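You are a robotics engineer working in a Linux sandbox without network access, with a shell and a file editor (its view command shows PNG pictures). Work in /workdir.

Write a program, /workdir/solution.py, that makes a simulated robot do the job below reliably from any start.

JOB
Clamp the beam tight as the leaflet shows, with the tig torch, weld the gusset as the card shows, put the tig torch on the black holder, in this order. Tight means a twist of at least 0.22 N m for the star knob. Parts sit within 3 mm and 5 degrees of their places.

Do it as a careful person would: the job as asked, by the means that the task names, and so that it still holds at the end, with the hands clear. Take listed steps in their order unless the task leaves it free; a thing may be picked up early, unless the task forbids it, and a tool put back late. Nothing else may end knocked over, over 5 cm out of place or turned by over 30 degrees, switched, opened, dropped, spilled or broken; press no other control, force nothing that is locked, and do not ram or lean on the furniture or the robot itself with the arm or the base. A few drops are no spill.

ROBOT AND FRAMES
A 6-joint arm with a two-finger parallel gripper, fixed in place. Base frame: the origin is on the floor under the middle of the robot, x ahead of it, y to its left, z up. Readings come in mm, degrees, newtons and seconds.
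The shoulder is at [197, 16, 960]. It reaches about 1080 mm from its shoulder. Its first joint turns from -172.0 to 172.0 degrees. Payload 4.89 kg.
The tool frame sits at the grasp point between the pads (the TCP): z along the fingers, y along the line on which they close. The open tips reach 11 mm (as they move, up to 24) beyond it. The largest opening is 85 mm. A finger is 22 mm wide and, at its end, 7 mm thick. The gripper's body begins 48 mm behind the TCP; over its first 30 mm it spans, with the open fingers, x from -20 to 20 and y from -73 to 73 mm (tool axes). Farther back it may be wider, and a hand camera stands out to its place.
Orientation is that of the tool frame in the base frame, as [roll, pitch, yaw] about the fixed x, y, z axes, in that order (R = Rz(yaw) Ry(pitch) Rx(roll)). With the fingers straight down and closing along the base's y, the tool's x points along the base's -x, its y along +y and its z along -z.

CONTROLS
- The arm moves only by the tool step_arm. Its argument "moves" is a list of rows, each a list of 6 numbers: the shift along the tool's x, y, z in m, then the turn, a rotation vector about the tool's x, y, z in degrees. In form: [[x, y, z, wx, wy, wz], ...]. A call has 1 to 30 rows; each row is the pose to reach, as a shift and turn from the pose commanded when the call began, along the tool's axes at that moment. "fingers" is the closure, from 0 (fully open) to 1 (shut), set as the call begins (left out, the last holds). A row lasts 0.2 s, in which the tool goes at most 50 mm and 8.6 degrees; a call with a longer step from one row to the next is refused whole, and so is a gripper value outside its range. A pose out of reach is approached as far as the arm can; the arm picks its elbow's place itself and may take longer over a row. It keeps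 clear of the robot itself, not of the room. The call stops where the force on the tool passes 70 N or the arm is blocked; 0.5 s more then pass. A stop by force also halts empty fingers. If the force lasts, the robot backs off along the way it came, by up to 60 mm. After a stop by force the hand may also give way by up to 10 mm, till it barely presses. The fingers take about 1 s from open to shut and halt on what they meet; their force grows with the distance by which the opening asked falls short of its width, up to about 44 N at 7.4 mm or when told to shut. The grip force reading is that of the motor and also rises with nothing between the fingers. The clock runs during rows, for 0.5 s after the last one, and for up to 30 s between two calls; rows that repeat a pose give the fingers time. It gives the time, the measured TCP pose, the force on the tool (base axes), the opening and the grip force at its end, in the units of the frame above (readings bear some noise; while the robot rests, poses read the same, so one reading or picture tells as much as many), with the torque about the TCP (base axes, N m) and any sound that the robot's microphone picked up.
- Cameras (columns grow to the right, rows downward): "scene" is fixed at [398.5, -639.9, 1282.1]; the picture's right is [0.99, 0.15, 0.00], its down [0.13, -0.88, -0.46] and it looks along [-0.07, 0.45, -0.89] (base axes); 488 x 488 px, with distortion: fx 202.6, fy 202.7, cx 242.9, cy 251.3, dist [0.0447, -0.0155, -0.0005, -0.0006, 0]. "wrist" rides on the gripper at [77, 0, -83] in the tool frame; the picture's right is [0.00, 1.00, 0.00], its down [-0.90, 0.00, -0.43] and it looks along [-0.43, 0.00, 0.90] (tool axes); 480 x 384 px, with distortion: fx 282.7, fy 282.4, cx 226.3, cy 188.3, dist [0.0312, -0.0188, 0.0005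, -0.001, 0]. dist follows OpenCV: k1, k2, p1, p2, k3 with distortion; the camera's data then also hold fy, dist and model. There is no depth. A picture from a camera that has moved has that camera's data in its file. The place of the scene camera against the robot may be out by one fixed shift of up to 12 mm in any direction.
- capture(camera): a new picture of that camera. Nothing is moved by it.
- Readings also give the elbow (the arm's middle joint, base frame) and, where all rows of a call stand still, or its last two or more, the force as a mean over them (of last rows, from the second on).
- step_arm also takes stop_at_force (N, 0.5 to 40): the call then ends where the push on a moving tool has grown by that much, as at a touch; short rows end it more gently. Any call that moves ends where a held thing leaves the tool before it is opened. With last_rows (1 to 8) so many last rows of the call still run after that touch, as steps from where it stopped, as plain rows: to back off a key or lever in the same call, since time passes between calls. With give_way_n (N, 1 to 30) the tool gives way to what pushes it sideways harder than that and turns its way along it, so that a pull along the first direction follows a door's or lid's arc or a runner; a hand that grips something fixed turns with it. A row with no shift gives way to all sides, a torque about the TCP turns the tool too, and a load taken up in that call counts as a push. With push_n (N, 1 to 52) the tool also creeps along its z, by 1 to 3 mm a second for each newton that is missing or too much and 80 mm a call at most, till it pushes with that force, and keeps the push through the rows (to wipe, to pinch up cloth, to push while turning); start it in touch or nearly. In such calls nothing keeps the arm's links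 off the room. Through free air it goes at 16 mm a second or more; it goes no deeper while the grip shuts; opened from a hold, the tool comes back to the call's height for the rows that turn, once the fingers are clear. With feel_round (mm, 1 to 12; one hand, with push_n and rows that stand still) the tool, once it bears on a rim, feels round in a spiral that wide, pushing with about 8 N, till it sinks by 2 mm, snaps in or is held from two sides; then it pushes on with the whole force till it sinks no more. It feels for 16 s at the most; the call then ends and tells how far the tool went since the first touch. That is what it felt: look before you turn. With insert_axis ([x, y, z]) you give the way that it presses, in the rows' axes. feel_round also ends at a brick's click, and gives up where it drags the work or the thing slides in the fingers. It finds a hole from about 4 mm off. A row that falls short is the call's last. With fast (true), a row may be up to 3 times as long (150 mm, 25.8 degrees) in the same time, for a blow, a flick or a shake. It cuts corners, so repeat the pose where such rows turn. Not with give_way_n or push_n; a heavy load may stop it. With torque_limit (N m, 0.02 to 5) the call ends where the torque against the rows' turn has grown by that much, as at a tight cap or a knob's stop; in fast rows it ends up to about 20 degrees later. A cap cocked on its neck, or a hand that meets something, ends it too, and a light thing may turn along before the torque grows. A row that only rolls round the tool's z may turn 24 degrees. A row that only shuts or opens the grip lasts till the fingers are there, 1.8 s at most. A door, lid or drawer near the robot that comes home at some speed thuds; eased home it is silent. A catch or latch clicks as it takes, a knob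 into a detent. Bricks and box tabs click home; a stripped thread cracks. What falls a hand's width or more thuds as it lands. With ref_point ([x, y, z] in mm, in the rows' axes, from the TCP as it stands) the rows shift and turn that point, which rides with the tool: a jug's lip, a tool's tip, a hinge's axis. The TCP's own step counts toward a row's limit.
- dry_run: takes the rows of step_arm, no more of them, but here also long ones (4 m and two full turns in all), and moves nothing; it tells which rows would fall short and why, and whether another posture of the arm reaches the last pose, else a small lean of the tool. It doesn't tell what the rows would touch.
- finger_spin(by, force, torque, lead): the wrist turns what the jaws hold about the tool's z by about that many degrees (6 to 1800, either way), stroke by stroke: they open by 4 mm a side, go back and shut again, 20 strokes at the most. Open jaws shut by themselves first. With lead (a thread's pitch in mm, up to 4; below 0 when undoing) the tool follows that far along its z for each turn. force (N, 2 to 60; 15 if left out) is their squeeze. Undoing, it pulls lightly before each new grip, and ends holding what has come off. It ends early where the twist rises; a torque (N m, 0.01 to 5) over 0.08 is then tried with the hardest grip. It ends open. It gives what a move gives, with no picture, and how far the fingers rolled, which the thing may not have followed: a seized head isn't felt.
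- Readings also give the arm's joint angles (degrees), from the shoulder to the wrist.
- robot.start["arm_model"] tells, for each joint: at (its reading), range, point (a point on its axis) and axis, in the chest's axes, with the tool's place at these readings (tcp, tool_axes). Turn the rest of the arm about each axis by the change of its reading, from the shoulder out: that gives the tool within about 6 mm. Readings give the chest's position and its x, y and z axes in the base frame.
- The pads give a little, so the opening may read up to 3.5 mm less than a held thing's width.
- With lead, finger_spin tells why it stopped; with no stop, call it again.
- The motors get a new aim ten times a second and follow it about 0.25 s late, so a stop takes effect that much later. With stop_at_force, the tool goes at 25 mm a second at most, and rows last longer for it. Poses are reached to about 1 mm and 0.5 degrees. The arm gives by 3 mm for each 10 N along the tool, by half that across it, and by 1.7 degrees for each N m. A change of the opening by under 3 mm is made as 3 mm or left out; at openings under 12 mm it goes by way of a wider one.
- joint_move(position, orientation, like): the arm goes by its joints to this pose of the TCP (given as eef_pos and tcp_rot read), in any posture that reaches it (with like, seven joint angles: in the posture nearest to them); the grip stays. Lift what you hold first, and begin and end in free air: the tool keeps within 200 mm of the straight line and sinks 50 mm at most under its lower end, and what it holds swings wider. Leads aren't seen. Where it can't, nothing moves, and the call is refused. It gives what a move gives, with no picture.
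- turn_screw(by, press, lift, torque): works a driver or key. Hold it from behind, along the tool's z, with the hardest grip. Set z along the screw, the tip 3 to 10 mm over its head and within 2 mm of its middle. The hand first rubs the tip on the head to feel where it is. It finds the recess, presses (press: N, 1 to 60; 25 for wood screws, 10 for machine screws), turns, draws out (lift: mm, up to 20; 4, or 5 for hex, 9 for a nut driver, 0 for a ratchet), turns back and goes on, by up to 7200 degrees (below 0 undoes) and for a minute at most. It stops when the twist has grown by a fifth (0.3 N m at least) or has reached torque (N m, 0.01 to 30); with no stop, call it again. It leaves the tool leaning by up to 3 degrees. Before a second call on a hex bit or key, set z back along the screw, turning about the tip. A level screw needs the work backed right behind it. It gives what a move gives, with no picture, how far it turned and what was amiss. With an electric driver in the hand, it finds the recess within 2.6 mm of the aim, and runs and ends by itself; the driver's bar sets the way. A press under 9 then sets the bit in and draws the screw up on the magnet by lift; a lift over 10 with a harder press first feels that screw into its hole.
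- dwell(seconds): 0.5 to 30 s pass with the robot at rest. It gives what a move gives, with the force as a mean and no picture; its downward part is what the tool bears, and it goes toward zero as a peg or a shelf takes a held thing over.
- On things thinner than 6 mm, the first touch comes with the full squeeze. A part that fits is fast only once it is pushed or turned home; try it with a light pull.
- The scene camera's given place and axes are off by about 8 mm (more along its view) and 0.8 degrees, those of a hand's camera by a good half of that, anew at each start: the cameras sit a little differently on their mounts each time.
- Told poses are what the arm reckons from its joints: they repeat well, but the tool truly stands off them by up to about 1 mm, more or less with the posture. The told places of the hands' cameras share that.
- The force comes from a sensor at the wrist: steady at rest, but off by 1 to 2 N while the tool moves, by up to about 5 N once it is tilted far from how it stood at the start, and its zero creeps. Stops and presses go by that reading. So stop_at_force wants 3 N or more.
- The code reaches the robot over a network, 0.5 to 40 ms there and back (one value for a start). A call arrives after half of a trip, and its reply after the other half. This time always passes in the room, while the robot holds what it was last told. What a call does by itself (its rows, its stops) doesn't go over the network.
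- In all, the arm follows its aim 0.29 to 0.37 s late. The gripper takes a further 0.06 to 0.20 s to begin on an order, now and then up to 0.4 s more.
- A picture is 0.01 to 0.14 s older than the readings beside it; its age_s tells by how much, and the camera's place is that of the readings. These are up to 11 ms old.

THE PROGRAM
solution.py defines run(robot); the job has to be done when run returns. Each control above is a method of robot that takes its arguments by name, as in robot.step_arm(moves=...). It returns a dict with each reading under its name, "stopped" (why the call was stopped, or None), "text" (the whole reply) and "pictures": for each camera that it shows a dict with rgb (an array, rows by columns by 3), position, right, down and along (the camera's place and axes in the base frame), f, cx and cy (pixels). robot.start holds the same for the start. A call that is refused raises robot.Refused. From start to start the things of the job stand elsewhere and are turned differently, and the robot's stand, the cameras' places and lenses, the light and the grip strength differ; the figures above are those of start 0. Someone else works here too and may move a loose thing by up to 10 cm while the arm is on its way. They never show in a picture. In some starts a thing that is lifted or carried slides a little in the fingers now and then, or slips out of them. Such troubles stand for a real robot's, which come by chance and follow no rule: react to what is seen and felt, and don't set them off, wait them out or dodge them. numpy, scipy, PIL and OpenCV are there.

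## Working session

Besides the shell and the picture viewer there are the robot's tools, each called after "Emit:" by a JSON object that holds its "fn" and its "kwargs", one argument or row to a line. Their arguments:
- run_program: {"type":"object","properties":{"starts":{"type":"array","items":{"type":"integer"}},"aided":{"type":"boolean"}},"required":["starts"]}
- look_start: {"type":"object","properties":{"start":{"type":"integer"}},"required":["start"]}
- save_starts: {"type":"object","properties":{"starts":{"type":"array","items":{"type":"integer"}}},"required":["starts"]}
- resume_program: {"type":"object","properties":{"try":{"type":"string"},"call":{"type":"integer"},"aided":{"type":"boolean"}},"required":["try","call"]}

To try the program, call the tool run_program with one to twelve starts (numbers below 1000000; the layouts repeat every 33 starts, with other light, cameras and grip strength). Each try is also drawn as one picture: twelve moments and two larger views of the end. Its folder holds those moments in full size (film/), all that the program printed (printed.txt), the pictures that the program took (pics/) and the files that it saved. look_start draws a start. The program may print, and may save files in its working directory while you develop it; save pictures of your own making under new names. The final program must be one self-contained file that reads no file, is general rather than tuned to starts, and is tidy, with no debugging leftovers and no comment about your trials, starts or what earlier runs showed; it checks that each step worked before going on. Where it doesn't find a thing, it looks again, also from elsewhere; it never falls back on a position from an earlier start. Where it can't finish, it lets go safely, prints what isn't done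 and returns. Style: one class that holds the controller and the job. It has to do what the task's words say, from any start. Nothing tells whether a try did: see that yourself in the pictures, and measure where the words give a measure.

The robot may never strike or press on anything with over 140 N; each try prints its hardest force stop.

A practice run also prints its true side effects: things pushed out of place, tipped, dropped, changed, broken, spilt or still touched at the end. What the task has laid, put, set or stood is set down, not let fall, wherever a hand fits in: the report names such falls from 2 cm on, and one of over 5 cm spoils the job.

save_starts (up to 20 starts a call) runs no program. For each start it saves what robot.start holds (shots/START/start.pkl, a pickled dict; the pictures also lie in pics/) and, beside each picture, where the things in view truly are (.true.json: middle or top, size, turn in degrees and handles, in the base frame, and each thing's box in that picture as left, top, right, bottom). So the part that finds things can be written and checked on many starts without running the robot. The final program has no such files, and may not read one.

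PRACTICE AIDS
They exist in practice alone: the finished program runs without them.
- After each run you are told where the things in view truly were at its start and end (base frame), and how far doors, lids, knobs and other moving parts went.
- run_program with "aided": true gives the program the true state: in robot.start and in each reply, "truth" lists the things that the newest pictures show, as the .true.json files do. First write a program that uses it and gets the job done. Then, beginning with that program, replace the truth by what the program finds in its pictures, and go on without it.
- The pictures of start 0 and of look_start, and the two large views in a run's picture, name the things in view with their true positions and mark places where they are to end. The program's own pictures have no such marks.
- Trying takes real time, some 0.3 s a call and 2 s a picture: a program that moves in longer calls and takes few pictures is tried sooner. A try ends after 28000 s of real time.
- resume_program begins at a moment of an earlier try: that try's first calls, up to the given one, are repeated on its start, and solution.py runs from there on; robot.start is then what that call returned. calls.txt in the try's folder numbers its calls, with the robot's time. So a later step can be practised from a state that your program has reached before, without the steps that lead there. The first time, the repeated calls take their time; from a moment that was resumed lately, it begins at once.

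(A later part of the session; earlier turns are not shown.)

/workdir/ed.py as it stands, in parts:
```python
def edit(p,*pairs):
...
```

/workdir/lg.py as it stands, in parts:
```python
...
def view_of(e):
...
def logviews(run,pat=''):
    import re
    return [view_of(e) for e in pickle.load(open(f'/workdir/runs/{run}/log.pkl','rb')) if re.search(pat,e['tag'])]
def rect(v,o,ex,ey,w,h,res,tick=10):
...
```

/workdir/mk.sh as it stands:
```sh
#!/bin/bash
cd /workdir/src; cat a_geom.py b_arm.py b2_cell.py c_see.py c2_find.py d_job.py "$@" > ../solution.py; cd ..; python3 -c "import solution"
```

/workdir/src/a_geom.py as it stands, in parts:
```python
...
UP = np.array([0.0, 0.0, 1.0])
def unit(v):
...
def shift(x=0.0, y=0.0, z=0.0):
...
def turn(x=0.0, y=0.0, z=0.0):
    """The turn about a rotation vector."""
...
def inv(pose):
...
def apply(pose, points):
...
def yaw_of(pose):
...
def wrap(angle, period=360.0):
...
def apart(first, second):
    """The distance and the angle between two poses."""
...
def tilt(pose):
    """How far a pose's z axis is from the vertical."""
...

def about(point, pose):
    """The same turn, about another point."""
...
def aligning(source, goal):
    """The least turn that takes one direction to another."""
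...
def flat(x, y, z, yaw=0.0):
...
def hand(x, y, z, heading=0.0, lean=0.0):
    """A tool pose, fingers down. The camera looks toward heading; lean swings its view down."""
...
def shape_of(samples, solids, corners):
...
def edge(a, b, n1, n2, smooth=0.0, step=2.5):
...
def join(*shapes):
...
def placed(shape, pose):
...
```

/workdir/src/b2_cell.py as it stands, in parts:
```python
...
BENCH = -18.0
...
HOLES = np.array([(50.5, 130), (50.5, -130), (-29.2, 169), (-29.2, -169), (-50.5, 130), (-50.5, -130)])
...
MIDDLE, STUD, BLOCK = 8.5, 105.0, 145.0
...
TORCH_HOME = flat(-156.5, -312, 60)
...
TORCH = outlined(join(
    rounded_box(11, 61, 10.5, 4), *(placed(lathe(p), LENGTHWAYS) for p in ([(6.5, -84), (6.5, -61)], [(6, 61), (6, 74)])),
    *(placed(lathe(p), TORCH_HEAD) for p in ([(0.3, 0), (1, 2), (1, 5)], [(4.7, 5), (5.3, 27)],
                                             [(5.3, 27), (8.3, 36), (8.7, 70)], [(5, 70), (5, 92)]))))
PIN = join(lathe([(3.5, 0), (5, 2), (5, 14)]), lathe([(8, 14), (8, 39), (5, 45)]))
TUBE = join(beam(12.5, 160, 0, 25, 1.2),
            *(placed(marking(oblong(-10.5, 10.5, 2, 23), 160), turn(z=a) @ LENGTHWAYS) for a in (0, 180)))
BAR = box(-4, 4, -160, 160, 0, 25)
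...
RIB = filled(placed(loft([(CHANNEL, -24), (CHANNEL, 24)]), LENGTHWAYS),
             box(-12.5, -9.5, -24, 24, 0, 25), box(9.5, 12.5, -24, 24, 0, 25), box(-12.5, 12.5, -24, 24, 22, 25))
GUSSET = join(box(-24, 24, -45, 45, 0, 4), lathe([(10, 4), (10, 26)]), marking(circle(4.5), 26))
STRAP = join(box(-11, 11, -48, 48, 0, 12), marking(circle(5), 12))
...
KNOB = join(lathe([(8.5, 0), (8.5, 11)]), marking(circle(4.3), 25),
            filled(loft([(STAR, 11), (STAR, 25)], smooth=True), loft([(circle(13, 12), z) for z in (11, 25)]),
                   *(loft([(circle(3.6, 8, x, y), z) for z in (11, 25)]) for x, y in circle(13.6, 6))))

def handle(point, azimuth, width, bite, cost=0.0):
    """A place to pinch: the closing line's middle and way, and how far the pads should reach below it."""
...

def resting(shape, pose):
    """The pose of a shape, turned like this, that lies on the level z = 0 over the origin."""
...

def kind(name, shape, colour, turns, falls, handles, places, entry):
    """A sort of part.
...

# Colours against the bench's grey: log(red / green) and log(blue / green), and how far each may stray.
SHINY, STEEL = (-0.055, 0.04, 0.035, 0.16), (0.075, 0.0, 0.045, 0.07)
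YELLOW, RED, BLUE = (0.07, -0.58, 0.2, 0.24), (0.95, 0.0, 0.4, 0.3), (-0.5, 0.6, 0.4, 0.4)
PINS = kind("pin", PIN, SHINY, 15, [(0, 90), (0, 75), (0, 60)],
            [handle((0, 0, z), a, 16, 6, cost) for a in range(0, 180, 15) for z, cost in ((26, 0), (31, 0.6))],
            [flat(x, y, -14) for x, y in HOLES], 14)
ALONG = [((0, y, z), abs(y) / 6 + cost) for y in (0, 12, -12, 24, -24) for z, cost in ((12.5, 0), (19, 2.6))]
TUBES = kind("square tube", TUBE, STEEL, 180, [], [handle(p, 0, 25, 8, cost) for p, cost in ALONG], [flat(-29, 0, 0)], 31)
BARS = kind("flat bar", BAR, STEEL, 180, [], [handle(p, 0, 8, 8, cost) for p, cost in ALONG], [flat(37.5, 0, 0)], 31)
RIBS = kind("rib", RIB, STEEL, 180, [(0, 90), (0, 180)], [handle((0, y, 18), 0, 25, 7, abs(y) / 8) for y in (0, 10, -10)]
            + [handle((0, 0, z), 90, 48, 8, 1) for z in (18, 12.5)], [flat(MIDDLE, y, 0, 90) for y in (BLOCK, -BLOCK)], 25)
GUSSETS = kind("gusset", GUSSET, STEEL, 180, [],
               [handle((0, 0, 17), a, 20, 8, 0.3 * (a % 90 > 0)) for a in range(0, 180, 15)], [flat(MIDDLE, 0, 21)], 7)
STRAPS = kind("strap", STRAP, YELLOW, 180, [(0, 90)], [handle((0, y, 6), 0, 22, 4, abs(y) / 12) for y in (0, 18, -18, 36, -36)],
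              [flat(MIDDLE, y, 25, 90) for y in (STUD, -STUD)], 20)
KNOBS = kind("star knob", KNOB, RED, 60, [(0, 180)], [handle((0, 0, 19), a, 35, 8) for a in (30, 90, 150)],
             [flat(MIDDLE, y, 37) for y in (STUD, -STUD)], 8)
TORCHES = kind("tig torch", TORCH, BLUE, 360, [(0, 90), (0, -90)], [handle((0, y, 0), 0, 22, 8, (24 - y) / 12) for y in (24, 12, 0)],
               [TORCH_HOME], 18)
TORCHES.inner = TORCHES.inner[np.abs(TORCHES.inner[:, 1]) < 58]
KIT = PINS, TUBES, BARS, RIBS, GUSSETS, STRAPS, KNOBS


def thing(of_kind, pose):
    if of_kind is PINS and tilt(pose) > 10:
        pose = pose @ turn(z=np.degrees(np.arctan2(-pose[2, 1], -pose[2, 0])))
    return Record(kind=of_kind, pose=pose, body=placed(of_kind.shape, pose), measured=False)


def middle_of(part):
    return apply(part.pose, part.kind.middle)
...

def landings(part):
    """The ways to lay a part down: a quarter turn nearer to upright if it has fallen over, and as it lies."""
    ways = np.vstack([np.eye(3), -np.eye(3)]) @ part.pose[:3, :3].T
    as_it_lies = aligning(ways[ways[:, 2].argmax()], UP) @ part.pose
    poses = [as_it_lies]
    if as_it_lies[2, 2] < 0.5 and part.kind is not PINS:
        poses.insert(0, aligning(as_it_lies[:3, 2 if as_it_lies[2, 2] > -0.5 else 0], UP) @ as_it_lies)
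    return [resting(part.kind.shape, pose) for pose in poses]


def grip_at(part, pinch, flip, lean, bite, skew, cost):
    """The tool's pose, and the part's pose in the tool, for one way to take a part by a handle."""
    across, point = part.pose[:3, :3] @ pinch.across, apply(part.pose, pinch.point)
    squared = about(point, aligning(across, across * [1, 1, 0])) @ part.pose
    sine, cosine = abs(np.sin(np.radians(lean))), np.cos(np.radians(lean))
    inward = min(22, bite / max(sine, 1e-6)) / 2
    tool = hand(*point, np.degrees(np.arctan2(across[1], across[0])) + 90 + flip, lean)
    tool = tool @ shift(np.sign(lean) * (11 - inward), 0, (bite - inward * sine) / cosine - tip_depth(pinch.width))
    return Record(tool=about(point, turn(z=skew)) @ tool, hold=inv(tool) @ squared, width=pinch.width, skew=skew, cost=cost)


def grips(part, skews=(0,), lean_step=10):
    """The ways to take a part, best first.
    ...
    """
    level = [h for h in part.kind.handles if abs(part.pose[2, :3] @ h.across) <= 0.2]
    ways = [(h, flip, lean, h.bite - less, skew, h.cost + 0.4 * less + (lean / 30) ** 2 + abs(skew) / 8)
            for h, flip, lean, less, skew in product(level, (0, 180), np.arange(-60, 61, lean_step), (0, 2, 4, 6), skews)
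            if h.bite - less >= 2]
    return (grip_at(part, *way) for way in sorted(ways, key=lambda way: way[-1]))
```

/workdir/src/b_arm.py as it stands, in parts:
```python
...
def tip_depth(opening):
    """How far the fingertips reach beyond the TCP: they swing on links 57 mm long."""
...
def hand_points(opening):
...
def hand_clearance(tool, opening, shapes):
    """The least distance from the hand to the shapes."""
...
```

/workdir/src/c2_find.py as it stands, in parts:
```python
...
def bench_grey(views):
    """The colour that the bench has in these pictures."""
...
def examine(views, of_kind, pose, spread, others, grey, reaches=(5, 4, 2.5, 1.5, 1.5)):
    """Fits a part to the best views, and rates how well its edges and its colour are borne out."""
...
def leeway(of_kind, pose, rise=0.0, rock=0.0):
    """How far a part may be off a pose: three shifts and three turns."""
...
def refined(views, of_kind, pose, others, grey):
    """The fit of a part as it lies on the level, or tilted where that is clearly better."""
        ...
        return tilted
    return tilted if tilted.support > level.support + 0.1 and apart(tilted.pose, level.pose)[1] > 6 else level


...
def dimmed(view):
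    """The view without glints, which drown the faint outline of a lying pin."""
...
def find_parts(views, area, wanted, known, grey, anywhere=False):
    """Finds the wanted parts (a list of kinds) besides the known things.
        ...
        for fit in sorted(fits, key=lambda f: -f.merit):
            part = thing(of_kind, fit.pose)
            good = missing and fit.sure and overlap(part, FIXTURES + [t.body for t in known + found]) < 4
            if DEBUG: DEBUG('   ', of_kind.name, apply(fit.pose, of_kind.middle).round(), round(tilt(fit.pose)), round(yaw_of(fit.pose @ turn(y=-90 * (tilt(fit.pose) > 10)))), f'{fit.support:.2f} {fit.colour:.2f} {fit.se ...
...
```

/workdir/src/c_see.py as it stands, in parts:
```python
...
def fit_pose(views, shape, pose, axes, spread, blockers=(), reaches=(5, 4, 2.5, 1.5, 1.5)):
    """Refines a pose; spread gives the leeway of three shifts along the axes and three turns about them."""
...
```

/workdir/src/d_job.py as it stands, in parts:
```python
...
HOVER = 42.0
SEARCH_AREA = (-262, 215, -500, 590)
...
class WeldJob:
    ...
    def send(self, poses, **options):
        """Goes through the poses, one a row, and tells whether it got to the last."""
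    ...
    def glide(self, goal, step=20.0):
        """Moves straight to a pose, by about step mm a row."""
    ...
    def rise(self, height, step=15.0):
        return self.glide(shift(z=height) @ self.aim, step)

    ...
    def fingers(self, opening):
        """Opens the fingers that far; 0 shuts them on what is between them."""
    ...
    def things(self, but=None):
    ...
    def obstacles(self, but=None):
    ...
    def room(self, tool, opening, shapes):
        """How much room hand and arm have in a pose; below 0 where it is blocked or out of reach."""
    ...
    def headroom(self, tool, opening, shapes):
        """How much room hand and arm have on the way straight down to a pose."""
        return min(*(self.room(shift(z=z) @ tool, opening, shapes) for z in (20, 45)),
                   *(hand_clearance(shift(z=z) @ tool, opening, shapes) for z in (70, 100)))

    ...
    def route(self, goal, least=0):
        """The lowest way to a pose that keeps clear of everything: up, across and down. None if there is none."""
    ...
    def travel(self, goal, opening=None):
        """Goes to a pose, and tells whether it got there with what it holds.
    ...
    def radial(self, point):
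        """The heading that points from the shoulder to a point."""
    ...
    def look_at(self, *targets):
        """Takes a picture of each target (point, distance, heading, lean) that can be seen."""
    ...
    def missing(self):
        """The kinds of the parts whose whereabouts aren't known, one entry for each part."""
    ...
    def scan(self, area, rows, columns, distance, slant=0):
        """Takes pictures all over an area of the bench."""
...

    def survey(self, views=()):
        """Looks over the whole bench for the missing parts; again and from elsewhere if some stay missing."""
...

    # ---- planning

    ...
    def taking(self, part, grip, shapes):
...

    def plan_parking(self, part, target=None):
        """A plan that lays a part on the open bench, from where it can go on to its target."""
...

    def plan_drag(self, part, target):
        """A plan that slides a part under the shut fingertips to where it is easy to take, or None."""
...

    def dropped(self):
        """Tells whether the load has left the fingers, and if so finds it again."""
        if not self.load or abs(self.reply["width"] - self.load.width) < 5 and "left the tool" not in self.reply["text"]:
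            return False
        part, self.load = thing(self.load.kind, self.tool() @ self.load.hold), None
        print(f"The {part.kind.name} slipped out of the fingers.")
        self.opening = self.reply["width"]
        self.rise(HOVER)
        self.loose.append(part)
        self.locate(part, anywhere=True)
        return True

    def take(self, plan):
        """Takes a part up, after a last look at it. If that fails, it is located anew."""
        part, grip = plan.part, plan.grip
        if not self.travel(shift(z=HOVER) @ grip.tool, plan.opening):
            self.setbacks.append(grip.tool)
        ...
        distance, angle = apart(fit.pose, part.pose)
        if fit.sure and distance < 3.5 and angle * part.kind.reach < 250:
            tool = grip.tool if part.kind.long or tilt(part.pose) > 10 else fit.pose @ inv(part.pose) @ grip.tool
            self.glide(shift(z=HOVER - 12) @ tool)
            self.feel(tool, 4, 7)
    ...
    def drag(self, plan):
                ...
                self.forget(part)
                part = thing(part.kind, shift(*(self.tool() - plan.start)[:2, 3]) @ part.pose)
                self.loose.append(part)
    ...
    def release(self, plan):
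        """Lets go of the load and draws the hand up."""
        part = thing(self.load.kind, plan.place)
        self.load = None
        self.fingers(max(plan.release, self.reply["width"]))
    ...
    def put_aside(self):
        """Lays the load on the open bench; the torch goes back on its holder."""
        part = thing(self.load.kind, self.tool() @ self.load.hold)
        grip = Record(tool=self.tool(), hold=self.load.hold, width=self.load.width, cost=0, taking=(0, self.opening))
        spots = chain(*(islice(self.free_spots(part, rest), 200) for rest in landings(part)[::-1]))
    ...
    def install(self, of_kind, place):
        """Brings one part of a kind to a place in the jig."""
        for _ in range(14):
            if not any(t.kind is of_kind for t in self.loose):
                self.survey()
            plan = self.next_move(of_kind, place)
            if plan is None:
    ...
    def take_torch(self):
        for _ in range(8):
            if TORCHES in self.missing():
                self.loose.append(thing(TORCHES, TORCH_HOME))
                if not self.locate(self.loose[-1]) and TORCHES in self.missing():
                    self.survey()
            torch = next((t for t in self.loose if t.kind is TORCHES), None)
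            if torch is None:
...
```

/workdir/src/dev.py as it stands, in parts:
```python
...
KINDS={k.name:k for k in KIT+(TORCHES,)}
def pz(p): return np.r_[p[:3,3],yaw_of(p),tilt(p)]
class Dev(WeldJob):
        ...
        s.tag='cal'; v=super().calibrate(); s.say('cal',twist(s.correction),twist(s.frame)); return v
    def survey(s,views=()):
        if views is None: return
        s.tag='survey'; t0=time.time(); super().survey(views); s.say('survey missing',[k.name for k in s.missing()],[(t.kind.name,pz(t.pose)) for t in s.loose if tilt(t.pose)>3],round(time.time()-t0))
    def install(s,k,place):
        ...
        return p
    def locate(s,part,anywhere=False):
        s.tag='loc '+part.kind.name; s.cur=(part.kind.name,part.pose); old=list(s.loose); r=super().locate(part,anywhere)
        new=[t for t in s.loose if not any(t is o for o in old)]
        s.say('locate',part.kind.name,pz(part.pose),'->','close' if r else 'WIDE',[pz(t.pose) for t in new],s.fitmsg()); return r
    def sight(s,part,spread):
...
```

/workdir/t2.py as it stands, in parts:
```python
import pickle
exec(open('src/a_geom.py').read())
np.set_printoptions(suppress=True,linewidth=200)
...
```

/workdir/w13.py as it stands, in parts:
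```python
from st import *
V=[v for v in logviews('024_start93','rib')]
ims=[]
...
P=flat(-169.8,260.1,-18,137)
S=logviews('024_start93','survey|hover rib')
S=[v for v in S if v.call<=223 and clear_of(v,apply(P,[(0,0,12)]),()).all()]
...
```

View /workdir/v/a.png

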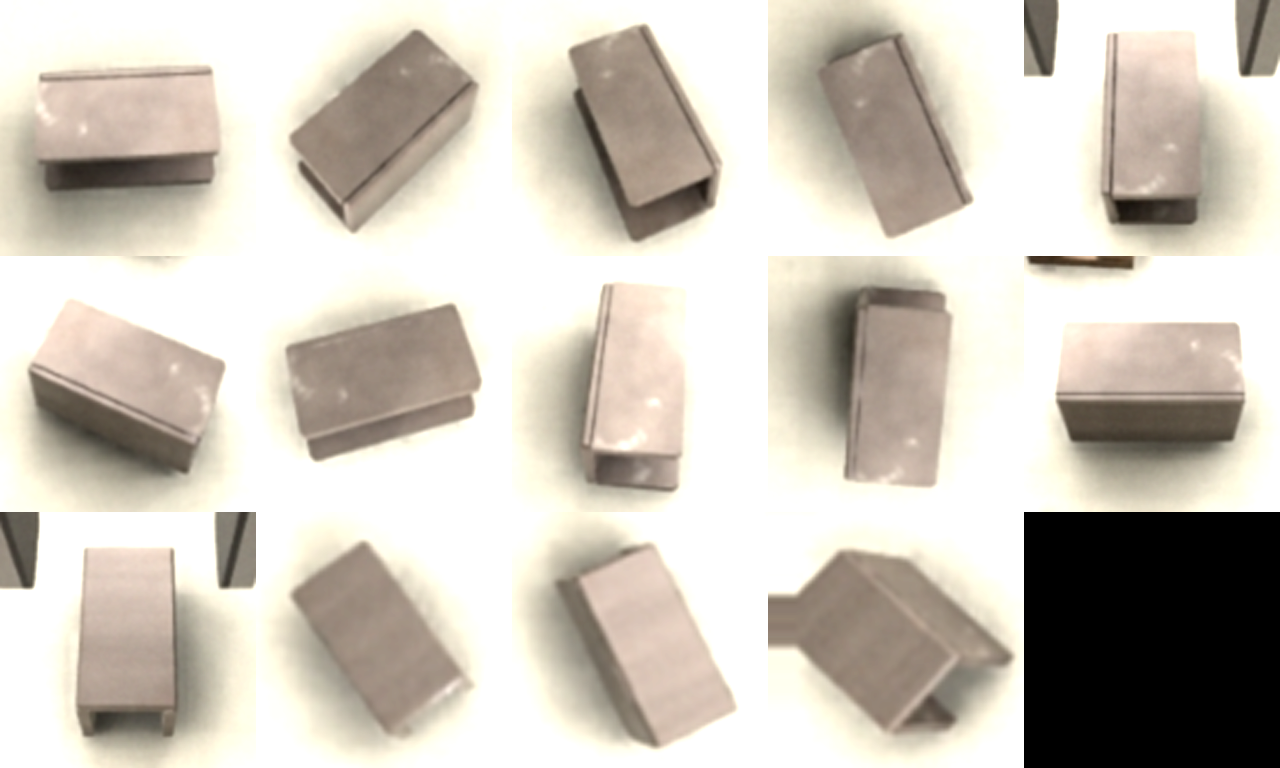

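```bash
cd /workdir; cat > w14.py <<'E'
from st import *
import glob
RIB2=join(RIB,*(shape_of(edge((x,-24,22.2),(x,24,22.2),(x/12.5,0,0),(-x/12.5,0,0)),[],[]) for x in(-12.5,12.5)))
# a marking is seen from both sides: hide it by solids
def scores(views,P,shape):
    out=[]
    for a in(0,90,180,270):
        Q=P@about((0,0,12.5),turn(y=a))
        f=fit_pose(views,shape,Q,shift(*apply(Q,(0,0,12.5))),[2,2,0,0,0,3],(),(3,1.5,1.5))
        out.append((f.support,f.seen))
    return ' '.join(f'{s:.2f}/{n:3.0f}={(s-0.5)*n:4.0f}' for s,n in out)
V=logviews('024_start93','rib')
for P,lo,hi in((flat(-98.3,422.3,-18,138.5),244,256),(flat(-155,193,-18,94),470,484)):
    W=[v for v in V if lo<v.call<=hi][:5]
    for sh in(RIB,RIB2):
        print('all',scores(W[:4],P,sh))
    for v in W: print('  one',scores([v],P,RIB2))
n=0
for run in('024_start70','024_start84','024_start93'):
  L=pickle.load(open(f'runs/{run}/log.pkl','rb'))
  for e in [e for e in L if e['tag']=='hover rib'][:2]:
    print(run,e['call'],scores([view_of(e)],e['part'][1],RIB2))
E
python3 w14.py
```

```text
all 0.73/304=  69 0.70/374=  74 0.55/463=  22 0.73/375=  87
all 0.68/378=  68 0.59/448=  41 0.56/538=  31 0.71/449=  96
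  one 0.62/ 91=  11 0.60/ 91=   9 0.49/127=  -2 0.63/117=  15
  one 0.60/100=  10 0.54/133=   5 0.61/135=  15 0.76/108=  28
  one 0.70/104=  21 0.59/110=  10 0.57/136=   9 0.75/129=  32
  one 0.84/ 83=  28 0.69/114=  21 0.66/139=  22 0.77/ 94=  25
  one 0.66/106=  17 0.57/ 96=   7 0.49/106=  -1 0.69/ 96=  18
all 0.64/299=  43 0.68/347=  63 0.47/436= -12 0.61/348=  39
all 0.63/409=  51 0.65/420=  62 0.48/477= -10 0.51/422=   6
  one 0.54/101=   4 0.66/108=  17 0.51/136=   2 0.44/135=  -8
  one 0.78/ 91=  26 0.69/116=  22 0.46/126=  -5 0.60/ 90=   9
  one 0.60/111=  11 0.65/ 99=  15 0.47/110=  -4 0.52/ 99=   2
  one 0.73/107=  25 0.73/ 97=  22 0.54/105=   4 0.59/ 97=   9
  one 0.63/ 91=  12 0.78/ 91=  25 0.51/127=   1 0.48/117=  -2
024_start70 284 0.65/107=  16 0.48/ 94=  -2 0.42/106=  -9 0.47/ 94=  -3
024_start70 299 0.67/106=  18 0.47/ 96=  -3 0.40/106= -10 0.47/ 96=  -2
024_start84 240 0.71/105=  22 0.56/ 96=   6 0.48/106=  -2 0.55/ 96=   5
024_start84 267 0.73/105=  24 0.60/ 96=  10 0.54/106=   4 0.62/ 95=  11
024_start93 223 0.72/106=  24 0.54/ 96=   4 0.46/105=  -4 0.57/ 96=   7
024_start93 238 0.73/106=  25 0.56/ 96=   5 0.47/106=  -3 0.57/ 96=   7
```

```bash
cd /workdir; cat ed.py; grep -n 'tilt(' src/b2_cell.py src/c2_find.py src/d_job.py | cut -c1-170; cat src/x3.py; cat tp.py | head -50
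```

```text
def edit(p,*pairs):
    s=open(p).read()
    for pr in pairs:
        if len(pr)==2:
            a,b=pr; assert s.count(a)==1,(a,s.count(a)); s=s.replace(a,b)
        else:
            a,b,n=pr; assert s.count(a)==1,(a,s.count(a)); i=s.index(a); j=s.index(b,i); s=s[:i]+n+s[j:]
    open(p,'w').write(s)
src/b2_cell.py:117:    if of_kind is PINS and tilt(pose) > 10:
src/c2_find.py:71:    for yaw in np.arange(0, 360 if tilt(rest) > 1 else of_kind.period, min(170 / of_kind.reach, 15)):
src/c2_find.py:127:    return [3, 3, rise, rock * swing, rock * swing, 0 if of_kind is PINS and tilt(pose) < 10 else swing]
src/c2_find.py:149:    if 10 < tilt(pose) < 80:
src/c2_find.py:221:        fits = [refined(dim() if of_kind is PINS and tilt(pose) > 10 else clean, of_kind, pose, (), grey)
src/c2_find.py:226:            if DEBUG: DEBUG('   ', of_kind.name, apply(fit.pose, of_kind.middle).round(), round(tilt(fit.pose)), round(yaw_of(fit.pose @ turn(y=-90 * (
src/d_job.py:289:        lying = of_kind is PINS and tilt(part.pose) > 10
src/d_job.py:342:            ends = [(place, tool) for place, tool in ends if tool[2, 2] < 0 and tilt(tool) < most_tilt]
src/d_job.py:350:                cost = grip.cost + grip.taking[0] + (tilt(tool) / 30) ** 2 + (abs(roll) + abs(q[5]) + abs(q[5] - roll)) / 900
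src/d_job.py:382:        options = list(islice((g for g in grips(part, (0,) if part.kind is PINS and tilt(part.pose) < 10 else (0, -15, 15, -30, 30), 2.5) if self.taking(
src/d_job.py:394:        if part.kind in (PINS, TORCHES) or tilt(part.pose) > 10:
src/d_job.py:401:        tools = sorted(((tilt(t) / 30) ** 2 + 0.6 * max(8 - room, 0), k, t) for k, (t, room) in enumerate(zip(tools, rooms)) if room > 3)
src/d_job.py:422:                       key=lambda t: (tilt(t.pose) > 10, not t.measured, apart(t.pose, place)[0]))
src/d_job.py:461:            tool = grip.tool if part.kind.long or tilt(part.pose) > 10 else fit.pose @ inv(part.pose) @ grip.tool
src/d_job.py:496:        view = dimmed(view) if part.kind is PINS and tilt(part.pose) > 10 else view
src/d_job.py:605:            if not plan.part.measured and (plan.part.kind.long or tilt(plan.part.pose) > 10 or plan.cost > 1.5):

def run(robot):
    a=Dev(robot)
    try:
        a.calibrate()
        k=[t for t in a.loose if t.kind is STRAPS][0]
        def truth():
            a.look(); t=[t for t in a.truth if t['name']=='clamp strap']; a.say('truth',[(apply(inv(a.frame),x['centre']),x['yaw']) for x in t])
        top=apply(k.pose,(0,0,12)); a.say(pz(k.pose))
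        T=hand(*top,180,0)@shift(z=-tip_depth(0))
        a.say('room',a.room(T,0,a.obstacles(but=k)),a.headroom(T,0,a.obstacles(but=k)))
        a.say(a.travel(shift(z=HOVER)@T,0)); truth()
        a.glide(shift(z=8)@T); a.feel(shift(z=-3)@T,2,4)
        for n,d in ((6,(10,-15)),(12,(10,-15)),(20,(0,-15))):
            r=a.send(line(a.aim,shift(*d)@a.aim,3),push_n=n); a.say(r,a.tool()[:3,3],a.reply['wrist_force']); truth()
        a.rise(HOVER); truth()
    except Exception: a.say(traceback.format_exc()); raise
    finally: a.dump()
from lg import *
import time,os
NAMES={'locating pin':(PINS,22.5,0),'short square tube':(TUBES,12.5,90),'flat bar':(BARS,12.5,90),'channel rib':(RIBS,12.5,0),'gusset':(GUSSETS,13,90),'clamp strap':(STRAPS,6,0),'star knob':(KNOBS,12.5,0)}
K={k.name:k for k in KIT}
def make(s):
    O,a,R,T=layout(s); F=flat(*O,758,np.degrees(a))
    j=WeldJob(Record(start=dict(eef_pos=[0,0,0],tcp_rot=[180,0,0]))); j.frame=F; j.aim=hand(0,0,150,0); j.fixed=FIXTURES+SURROUNDINGS
    j.loose=[thing(TORCHES,TORCH_HOME)]
    f=[f'v/found{x}.pkl' for x in (s,s+33) if os.path.exists(f'v/found{x}.pkl')]
    if f: j.loose+=[thing(K[n],p) for n,p in pickle.load(open(f[0],'rb'))]
    else:
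        for t in T:
            if t['name'] in NAMES:
                k,h,b=NAMES[t['name']]; p=apply(inv(F),t['centre']); th=thing(k,flat(*(p-[0,0,h]),t['yaw']-np.degrees(a)+b))
                if not any(np.linalg.norm(u.pose[:3,3]-th.pose[:3,3])<4 for u in j.loose): j.loose.append(th)
    return j
def lean(t): return f'{tilt(t):.0f}'
def sim(s):
    j=make(s); o=[]; t0=time.time(); miss=[k.name for k in j.missing()]
    for k in KIT+(TORCHES,):
        for place in sorted(k.places,key=lambda p:-np.linalg.norm((j.frame@p)[:2,3]-SHOULDER[:2])):
            if not any(t.kind is k for t in j.loose): continue
            for _ in range(5):
                t1=time.time(); p=j.next_move(k,place)
                if p is None:
                    o.append(f'FAIL {k.name} {[middle_of(t).round() for t in j.loose if t.kind is k]}'); j.forget([t for t in j.loose if t.kind is k][0]); j.seated.append(thing(k,place)); break
                dt=time.time()-t1
                if p.grip is None:
                    o.append(f'PUSH {p.part.kind.name}{middle_of(p.part)[:2].round()} by {(p.place-p.part.pose)[:2,3].round()} l{lean(p.start)} c{p.cost:.1f} {dt:.0f}s'); j.forget(p.part); j.loose.append(thing(p.part.kind,p.place)); continue
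                j.opening=min(j.opening,p.opening); r1=j.route(shift(z=HOVER)@p.grip.tool); j.opening=p.grip.width
                j.forget(p.part); j.load=Record(kind=p.part.kind,hold=p.grip.hold); j.aim=shift(z=32)@p.grip.tool
                r2=j.route(j.over(p.place,k.entry+12)); j.opening=p.release
                if r1 is None or r2 is None: o.append(f'NOROUTE {k.name} {r1 is None} {r2 is None}')
                j.aim=shift(z=HOVER)@p.place@inv(p.grip.hold); j.load=None; j.forget(p.part)
                if p.parking or p.cost>1.5 or dt>5: o.append(f'{"PARK " if p.parking else ""}{p.part.kind.name}{middle_of(p.part)[:2].round()} c{p.cost:.1f} l{lean(p.grip.tool)}/{lean(j.aim)} sk{p.grip.skew} gap{(p.opening-p.grip.width)/2:.1f} {dt:.0f}s')
                (j.loose if p.parking else j.seated).append(thing(p.part.kind,p.place))
                if not p.parking: break
    print(s,f'{time.time()-t0:.0f}s',miss or '',' | '.join(o),flush=True)
if __name__=='__main__':
    for s in map(int,sys.argv[1:]): sim(s)
```

```bash
cd /workdir; cp -r src src_bak1; cat > e1.py <<'E'
from ed import edit
edit('src/a_geom.py',
('''def about(point, pose):''','''def fallen(pose):
    return pose[2, 2] < 0.985


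def withdrawn(tool, distance):
    """A tool pose drawn up by a distance, along its pads."""
    return shift(*distance * unit(UP - tool[2, 1] * tool[:3, 1])) @ tool


def about(point, pose):'''))
edit('src/b2_cell.py',
('def handle(point, azimuth','def resting(','''def handle(point, way, width, bite, cost=0.0):
    """A place to pinch: the closing line's middle and way (an azimuth or UP), and how far the pads should reach below it."""
    across = UP if way is UP else turn(z=way)[:3, 0]
    return Record(point=np.array(point, float), across=across, width=width, bite=bite, cost=cost)


'''),
('def kind(name, shape','# Colours against','''def kind(name, shape, colour, period, handles, places, entry, falls=(), leanings=(), doubles=()):
    """A sort of part.

    period is the angle about z after which it looks the same, and entry is how far above its place it can
    first meet the jig. falls are the other ways in which it can be laid down, leanings those in which it may
    only be found, and doubles the turns after which it looks much the same.
    """
    corners, s = np.vstack(shape.corners), shape.samples[::3]
    middle = (corners.min(0) + corners.max(0)) / 2
    rests = [np.eye(4)] + [resting(shape, turn(*way)) for way in (*falls, *leanings)]
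    return Record(name=name, shape=shape, colour=colour, period=period, turns=[turn(z=a) for a in range(0, 360, period)],
                  handles=handles, places=places, entry=entry, rests=rests, landings=rests[:1 + len(falls)],
                  doubles=[about(middle, turn(*way)) for way in doubles], middle=middle, reach=np.ptp(corners, axis=0).max() / 2,
                  long=np.ptp(corners[:, 1]) > 200, inner=s[:, :3] - 2.5 * unit(s[:, 6:9] + s[:, 9:12]))


'''),
('PINS = kind("pin"','TORCHES.inner','''PINS = kind("pin", PIN, SHINY, 15,
            [handle((0, 0, z), a, 16, 6, cost) for a in range(0, 180, 15) for z, cost in ((26, 0), (31, 0.6))],
            [flat(x, y, -14) for x, y in HOLES], 14, falls=[(0, 90)], leanings=[(0, 75), (0, 60)])
ALONG = [((0, y, z), bite, abs(y) / 6 + cost) for y in (0, 12, -12, 24, -24)
         for z, bite, cost in ((12.5, 8, 0), (19, 8, 2.6), (22, 2, 6))]
TUBES = kind("square tube", TUBE, STEEL, 180, [handle(p, 0, 25, bite, cost) for p, bite, cost in ALONG], [flat(-29, 0, 0)], 31)
BARS = kind("flat bar", BAR, STEEL, 180, [handle(p, 0, 8, bite, cost) for p, bite, cost in ALONG] + [handle((0, 0, 12.5), UP, 25, 2)],
            [flat(37.5, 0, 0)], 31, falls=[(0, 90)])
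RIBS = kind("rib", RIB, STEEL, 180,
            [handle((0, y, 18), 0, 25, 7, abs(y) / 8) for y in (0, 10, -10)]
            + [handle((0, 0, z), 90, 48, 8, 1) for z in (18, 12.5)] + [handle((0, 0, 12.5), UP, 25, 8, 1)],
            [flat(MIDDLE, y, 0, 90) for y in (BLOCK, -BLOCK)], 25,
            falls=[(0, 90), (90, 0), (0, 180)], doubles=[(0, 90), (0, 180), (0, -90)])
GUSSETS = kind("gusset", GUSSET, STEEL, 180, [handle((0, 0, 17), a, 20, 8, 0.3 * (a % 90 > 0)) for a in range(0, 180, 15)],
               [flat(MIDDLE, 0, 21)], 7)
STRAPS = kind("strap", STRAP, YELLOW, 180,
              [handle((0, y, 6), 0, 22, 4, abs(y) / 12) for y in (0, 18, -18, 36, -36)] + [handle((0, 0, 6), UP, 12, 2)],
              [flat(MIDDLE, y, 25, 90) for y in (STUD, -STUD)], 20, falls=[(0, 50), (0, 90)])
KNOBS = kind("star knob", KNOB, RED, 60, [handle((0, 0, 19), a, 35, 8, 1.5 * (a % 60 == 0)) for a in range(0, 180, 30)],
             [flat(MIDDLE, y, 37) for y in (STUD, -STUD)], 8,
             falls=[(90, 0), (0, 180)], leanings=[(58, 0)], doubles=[(0, 0, 20), (0, 0, -20)])
TORCHES = kind("tig torch", TORCH, BLUE, 360, [handle((0, y, 0), 0, 22, 8, (24 - y) / 12) for y in (24, 12, 0)],
               [TORCH_HOME], 18, falls=[(0, 90), (0, -90)])
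'''),
('def thing(of_kind','def middle_of','''def thing(of_kind, pose, upset=False):
    """A part in a pose. One that is upset has had a fall or a knock, and may lie in any way and on anything."""
    if of_kind is PINS and fallen(pose):
        pose = pose @ turn(z=np.degrees(np.arctan2(-pose[2, 1], -pose[2, 0])))
    return Record(kind=of_kind, pose=pose, body=placed(of_kind.shape, pose), upset=upset, measured=0)


'''),
('def landings(part)','def grips(part','''def landings(part):
    """The ways to lay a part down, each turned as little as can be: those nearer to upright, and last as it lies."""
    angle, poses = lambda pose: apart(pose, part.pose)[1], []
    for rest in part.kind.landings:
        spins = [(part.pose @ inv(rest @ t), rest @ t) for t in part.kind.turns]
        poses.append(min((turn(z=np.degrees(np.arctan2(s[1, 0] - s[0, 1], s[0, 0] + s[1, 1]))) @ pose for s, pose in spins), key=angle))
    as_it_lies = min(poses, key=angle)
    return [pose for pose in poses if pose[2, 2] > as_it_lies[2, 2] + 0.1 and part.kind is not PINS] + [as_it_lies]


def grip_at(part, pinch, flip, lean, bite, skew, cost):
    """The tool's pose, and the part's pose in the tool, for one way to take a part by a handle."""
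    across, point = part.pose[:3, :3] @ pinch.across, apply(part.pose, pinch.point)
    sine, cosine = abs(np.sin(np.radians(lean))), np.cos(np.radians(lean))
    inward = min(22, bite / max(sine, 1e-6)) / 2
    tool = hand(*point, np.degrees(np.arctan2(across[1], across[0])) + 90 + flip, lean)
    tool = tool @ shift(np.sign(lean) * (11 - inward), 0, (bite - inward * sine) / cosine - tip_depth(pinch.width))
    tool = about(point, aligning(across * [1, 1, 0], across)) @ tool
    return Record(tool=about(point, turn(z=skew)) @ tool, hold=inv(tool) @ part.pose, width=pinch.width, skew=skew, cost=cost)


'''),
('''    level = [h for h in part.kind.handles if abs(part.pose[2, :3] @ h.across) <= 0.2]
    ways = [(h, flip, lean, h.bite - less, skew, h.cost + 0.4 * less + (lean / 30) ** 2 + abs(skew) / 8)
            for h, flip, lean, less, skew in product(level, (0, 180), np.arange(-60, 61, lean_step), (0, 2, 4, 6), skews)
            if h.bite - less >= 2]
''','''    slopes = [(h, abs(part.pose[2, :3] @ h.across)) for h in part.kind.handles]
    ways = [(h, flip, lean, h.bite - less, skew, h.cost + 10 * slope ** 2 + 0.4 * less + (lean / 30) ** 2 + abs(skew) / 8)
            for (h, slope), flip, lean, less, skew in product(slopes, (0, 180), np.arange(-60, 61, lean_step), (0, 2, 4, 6), skews)
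            if h.bite - less >= 2 and slope < (0.2 if part.kind is PINS else 0.72)]
'''))
edit('src/c2_find.py',
('0 if of_kind is PINS and tilt(pose) < 10 else swing','0 if of_kind is PINS and not fallen(pose) else swing'),
('''    return tilted if tilted.support > level.support + 0.1 and apart(tilted.pose, level.pose)[1] > 6 else level
''','''    corners = np.vstack(of_kind.shape.corners)
    rocked = np.ptp((apply(tilted.pose, corners) - apply(level.pose, corners))[:, 2]) > (2.6 if of_kind.long else 0)
    return tilted if tilted.support > level.support + 0.1 and rocked and apart(tilted.pose, level.pose)[1] > 6 * (not of_kind.long) else level


def truest(views, of_kind, fit, grey):
    """Of a fit and its doubles, the one for which the pictures hold most evidence."""
    fits = [examine(views, of_kind, fit.pose @ double, leeway(of_kind, fit.pose), (), grey, (3, 1.5, 1.5)) for double in of_kind.doubles]
    return max([fit] + fits, key=lambda f: (f.support - 0.4) * f.seen)
'''),
('dim() if of_kind is PINS and tilt(pose) > 10 else clean','dim() if of_kind is PINS and fallen(pose) else clean'),
('''            part = thing(of_kind, fit.pose)
''','''            part = thing(of_kind, (truest(clean, of_kind, fit, grey) if anywhere and missing and fit.sure else fit).pose, anywhere)
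'''))
edit('src/d_job.py',
('''        return min(*(self.room(shift(z=z) @ tool, opening, shapes) for z in (20, 45)),
                   *(hand_clearance(shift(z=z) @ tool, opening, shapes) for z in (70, 100)))''',
'''        return min(*(self.room(withdrawn(tool, z), opening, shapes) for z in (20, HOVER)),
                   *(hand_clearance(shift(z=z) @ withdrawn(tool, HOVER), opening, shapes) for z in (28, 58)))'''),
('"""How much room hand and arm have on the way straight down to a pose."""','"""How much room hand and arm have on the way down to a pose."""'),
('''        return self.glide(shift(z=height) @ self.aim, step)''','''        return self.glide(shift(z=height) @ self.aim if self.load else withdrawn(self.aim, height), step)'''),
('    def survey(self','    # ---- planning','''    def survey(self, views=(), upset=False):
        """Looks over the whole bench for the missing parts; again and from elsewhere if some stay missing."""
        views = list(views)
        for columns, distance, slant, anywhere in ((7, 300, 0, upset), (8, 230, 50, upset), (6, 260, -50, True)):
            views += self.scan(SEARCH_AREA, 3, columns, distance, slant)
            self.grey = bench_grey(views)
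            self.loose += find_parts(views, SEARCH_AREA, self.missing(), self.things(), self.grey, anywhere)
            if not self.missing():
                return

    def close_views(self, part, count):
        """Takes count pictures of a part from near by: of both ends of a long one, and low into the ends of a rib."""
        middle = middle_of(part)
        if part.kind.long:
            across = self.radial(middle) + wrap(yaw_of(part.pose) - self.radial(middle), 180)
            return self.look_at(*((apply(part.pose, (0, y, 12)), 185, across + side, 0) for y in (-140, 140) for side in (-45, 45)))
        sides = [(self.radial(middle) + side, lean) for side, lean in ((-70, -12), (70, -12), (0, -20), (0, 35))[:count]]
        if part.kind is RIBS and part.upset:
            along = yaw_of(part.pose @ turn(z=90))
            sides = [(along, -40), (along + 90, -25), (along + 180, -40), (along - 90, -25)]
        return self.look_at(*((middle, 165, heading, lean) for heading, lean in sides))

    def search(self, of_kind, point, radius, anywhere, views=()):
        """Looks round a point for one part that isn't accounted for."""
        spots = np.add.outer(point[:2], (-radius, radius))
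        area = np.clip(spots.ravel(), np.repeat(SEARCH_AREA[::2], 2), np.repeat(SEARCH_AREA[1::2], 2))
        if not views:
            wide = np.clip(area + of_kind.reach / 2 * np.array([-1, 1, -1, 1]), -500, (215, 215, 590, 590))
            views = self.scan(wide, 2, 2 + of_kind.long, 260)
        found = find_parts(views, area, [of_kind], self.things(), self.grey, anywhere)
        self.loose += found
        return found[0] if found else None

    def forget(self, part):
        self.loose = [t for t in self.loose if t is not part]

    def locate(self, part):
        """Measures a loose part from near by, and if it is gone looks for it round about. Gives it as found, or None."""
        of_kind, middle, doubtful = part.kind, middle_of(part), part.upset or fallen(part.pose)
        views = self.close_views(part, 4 if doubtful else 2)
        self.forget(part)
        if doubtful:
            found = self.search(of_kind, middle, 25, part.upset, views)
        else:
            fit = refined(views, of_kind, part.pose, self.obstacles(), self.grey)
            found = thing(of_kind, fit.pose) if fit.sure and fit.support > 0.45 else None
            self.loose += [found] if found else []
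        near_by = found is not None
        found = found or self.search(of_kind, middle, 125, part.upset)
        if found:
            found.measured = part.measured + 1 if np.linalg.norm(middle_of(found) - middle) < 4 else int(near_by and not doubtful)
        return found

'''),
('    def plan_parking(self','    def plan_drag','''    def parkings(self, part, rest, shapes):
        """The plans that lay a part on the open bench in one way, the handiest first."""
        def suits(grip):
            tool = rest @ inv(grip.hold)
            return (tool[2, 2] < -0.43 and apply(tool, hand_points(grip.width + 5))[:, 2].min() > 1.5
                    and self.taking(part, grip, shapes))

        skews = (0,) if part.kind is PINS and not fallen(part.pose) or part.kind.long else (0, -15, 15, -30, 30)
        options = list(islice(filter(suits, grips(part, skews, 2.5)), 20))
        for place in islice(self.free_spots(part, rest), 150) if options else ():
            plan = self.plan(part, options, [place], shapes, 65)
            if plan:
                plan.parking = True
                yield plan

    def plan_righting(self, part, shapes):
        """A plan that lays a fallen part down nearer to upright, or None."""
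        return next((plan for rest in landings(part)[:-1] for plan in self.parkings(part, rest, shapes)), None)

    def plan_parking(self, part, target=None):
        """A plan that lays a part on the open bench, from where it can go on to its target, or None."""
        shapes = self.obstacles(but=part)

        def leads_on(plan):
            laid = thing(part.kind, plan.place)
            return target is None or self.plan_seating(laid, target, shapes) or self.plan_righting(laid, shapes)

        return self.plan_righting(part, shapes) or next(filter(leads_on, self.parkings(part, landings(part)[-1], shapes)), None)

'''),
('if part.kind in (PINS, TORCHES) or tilt(part.pose) > 10:','if part.kind in (PINS, TORCHES) or fallen(part.pose):'),
('key=lambda t: (tilt(t.pose) > 10, not t.measured','key=lambda t: (fallen(t.pose), not t.measured'),
('''        part, self.load = thing(self.load.kind, self.tool() @ self.load.hold), None
''','''        part, self.load = thing(self.load.kind, self.tool() @ self.load.hold, upset=True), None
'''),
('''        self.loose.append(part)
        self.locate(part, anywhere=True)
        return True''','''        part = thing(part.kind, shift(z=BENCH + 12 - middle_of(part)[2]) @ part.pose, upset=True) if part.kind is not TORCHES else part
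        self.loose.append(part)
        if not self.locate(part):
            self.survey(upset=True)
        return True'''),
('if not self.travel(shift(z=HOVER) @ grip.tool, plan.opening):','if not self.travel(withdrawn(grip.tool, HOVER), plan.opening):'),
('''        if fit.sure and distance < 3.5 and angle * part.kind.reach < 250:
            tool = grip.tool if part.kind.long or tilt(part.pose) > 10 else fit.pose @ inv(part.pose) @ grip.tool
            self.glide(shift(z=HOVER - 12) @ tool)''','''        still_there = fit.sure and distance < 3.5 and angle * part.kind.reach < 250
        if still_there or part.measured > 1:
            tool = fit.pose @ inv(part.pose) @ grip.tool if still_there and not (part.kind.long or fallen(part.pose)) else grip.tool
            self.glide(withdrawn(tool, HOVER - 12))'''),
('part = thing(part.kind, shift(*(self.tool() - plan.start)[:2, 3]) @ part.pose)','part = thing(part.kind, shift(*(self.tool() - plan.start)[:2, 3]) @ part.pose, part.upset)'),
('view = dimmed(view) if part.kind is PINS and tilt(part.pose) > 10 else view','view = dimmed(view) if part.kind is PINS and fallen(part.pose) else view'),
('''        part = thing(self.load.kind, plan.place)
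''','''        part = thing(self.load.kind, plan.place, plan.parking and plan.part.upset)
'''),
('''        part = thing(self.load.kind, self.tool() @ self.load.hold)
        grip =''','''        part = thing(self.load.kind, self.tool() @ self.load.hold, upset=self.load.kind is not TORCHES)
        grip ='''),
('        for _ in range(14):\n            if not any(t.kind is of_kind','        for _ in range(30):\n            if not any(t.kind is of_kind'),
('''                self.survey()
            plan = self.next_move''','''                self.survey(upset=True)
            plan = self.next_move'''),
('if not plan.part.measured and (plan.part.kind.long or tilt(plan.part.pose) > 10 or plan.cost > 1.5):','if not plan.part.measured and (plan.part.kind.long or plan.part.upset or fallen(plan.part.pose) or plan.cost > 1.5):'),
('''                self.loose.append(part)
                self.locate(part, anywhere=not plan.parking)''','''                part.upset = part.upset or not plan.parking
                self.loose.append(part)
                self.locate(part)'''),
('''                if not self.locate(self.loose[-1]) and TORCHES in self.missing():
                    self.survey()''','''                if not self.locate(self.loose[-1]):
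                    self.survey(upset=True)'''),
)
edit('src/dev.py',
('def survey(s,views=()):','def survey(s,views=(),upset=False):'),('super().survey(views);','super().survey(views,upset);'),
('def locate(s,part,anywhere=False):','def locate(s,part):'),('super().locate(part,anywhere)','super().locate(part)'),
("'close' if r else 'WIDE',","f'm{r.measured}' if r and r.measured else 'WIDE','upset' if part.upset else '',"),
("def pz(p): return np.r_[p[:3,3],yaw_of(p),tilt(p)]","def pz(p): return np.r_[p[:3,3],yaw_of(p),np.degrees(np.arccos(np.clip(p[2,2],-1,1)))]"))
E
python3 e1.py && ./mk.sh dev.py && export OMP_NUM_THREADS=1 && time python3 tp.py 1 4 18 31 | cut -c1-900
```

```text
1 7s  pin[-160.   30.] c2.4 l40/15 sk0 gap7.0 2s | strap[ -62. -273.] c2.2 l20/20 sk0 gap2.5 1s
4 12s  PARK pin[115. 193.] c0.0 l0/0 sk0 gap7.0 1s | pin[-60. 260.] c7.0 l40/50 sk0 gap7.0 1s | strap[  44. -404.] c2.1 l30/30 sk0 gap7.0 1s | PUSH strap[-101. -214.] by [-20.  35.] l0 c3.2 4s | PARK star knob[ 133. -315.] c6.7 l35/35 sk0 gap7.0 3s
18 23s  flat bar[-94. -34.] c7.5 l0/0 sk0 gap3.0 4s | strap[ -78. -277.] c2.2 l30/30 sk0 gap7.0 1s | PUSH strap[ 193. -346.] by [-35.  20.] l20 c3.6 13s
31 12s  PARK pin[-171.  139.] c0.1 l0/2 sk0 gap7.0 2s | pin[-210.  260.] c7.5 l30/60 sk0 gap7.0 1s | flat bar[-102. -128.] c2.4 l20/20 sk0 gap3.0 1s | PARK strap[ 106. -261.] c7.2 l38/37 sk30 gap15.1 3s | PARK star knob[ -21. -271.] c0.1 l5/5 sk0 gap7.0 0s
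real	0m55.480s
user	0m54.790s
sys	0m0.676s
```

```bash
cd /workdir; cat > e2.py <<'E'
from ed import edit
edit('src/d_job.py',
('    def dropped(self):','    def take(self, plan)','''    def dropped(self):
        """Tells whether the load has left the fingers, and if so finds it again."""
        if not self.load or abs(self.reply["width"] - self.load.width) < 5 and "left the tool" not in self.reply["text"]:
            return False
        of_kind, pose, self.load = self.load.kind, self.tool() @ self.load.hold, None
        print(f"The {of_kind.name} slipped out of the fingers.")
        self.opening = self.reply["width"]
        self.rise(HOVER)
        below = shift(z=BENCH + 12 - apply(pose, of_kind.middle)[2]) @ pose
        self.loose.append(thing(TORCHES, TORCH_HOME) if of_kind is TORCHES else thing(of_kind, below, upset=True))
        if not self.locate(self.loose[-1]):
            self.survey(upset=True)
        return True

'''),
('''            if TORCHES in self.missing():
                self.loose.append(thing(TORCHES, TORCH_HOME))
                if not self.locate(self.loose[-1]):
                    self.survey(upset=True)
''','''            if TORCHES in self.missing():
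                self.survey(upset=True)
'''))
E
python3 e2.py
cat > src/x4.py <<'E'

class Chaos(Dev):
    def __init__(s,robot):
        super().__init__(robot); s.rng=np.random.default_rng(int(abs(robot.start['eef_pos'][0]*10+robot.start['eef_pos'][1]*100))+SEED); s.todo={k:list(v) for k,v in PLAN.items()}; s.pending=None
    def install(s,k,place):
        if k.name in SKIP: return
        try: super().install(k,place)
        except RuntimeError as e:
            s.say('GAVE UP',e)
            if s.load: s.put_aside()
            SKIP.append(k.name)
    def weld(s):
        if 'weld' in SKIP: raise RuntimeError('skipped')
        return super().weld()
    def truths(s,k):
        return [(apply(inv(s.frame),t['centre']).round(),t['tilt']) for t in s.truth or () if 'centre' in t and NAMES.get(t['name'],[TORCHES if 'torch' in t['name'] else None])[0] is k and np.linalg.norm(apply(inv(s.frame),t['centre'])-s.near)<140]
    def locate(s,part):
        r=super().locate(part)
        if part.upset or part.kind is TORCHES:
            s.near=middle_of(r or part); s.say('   TRUTH',s.truths(part.kind),'est',middle_of(r).round() if r else None)
        return r
    def take(s,plan):
        r=super().take(plan); todo=s.todo.get(plan.part.kind.name)
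        if not r or not todo or fallen(plan.part.pose): return r
        mode=todo.pop(0); s.say('CHAOS',plan.part.kind.name,mode)
        if mode=='way': s.pending=s.rng.uniform(0.35,0.9); return r
        if mode is None: return r
        if any(mode):
            P=s.aim@s.load.hold; m=apply(P,s.load.kind.middle)
            s.rise(22); s.glide(shift(z=22)@about(m,turn(*P[:3,:3]@np.r_[mode,0]))@shift(z=-22)@s.aim)
        s.send([s.aim]*2,fingers=max(0,1-(s.load.width+30)/85))
        return not s.dropped()
    def travel(s,goal,opening=None):
        if s.load and s.pending:
            poses=s.route(goal); k=int(len(poses)*s.pending); s.pending=None
            s.send(poses[:k]); s.send(poses[k:k+3],fingers=max(0,1-(s.load.width+30)/85))
            return not s.dropped()
        return super().travel(goal,opening)
def run(robot):
    a=Chaos(robot)
    try: a.run()
    except Exception: a.say(traceback.format_exc()); raise
    finally: a.dump()
E
cat > src/x5.py <<'E'
SEED=0; SKIP=['pin']
PLAN={'square tube':['way'],'flat bar':[(0,0)],'rib':[(0,48),'way'],'gusset':['way'],'strap':['way',(0,48)],'star knob':[(45,0),'way'],'tig torch':[(0,0)]}
E
./mk.sh dev.py x4.py x5.py; python3 -c "import solution"
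```

```text
(no output)
```

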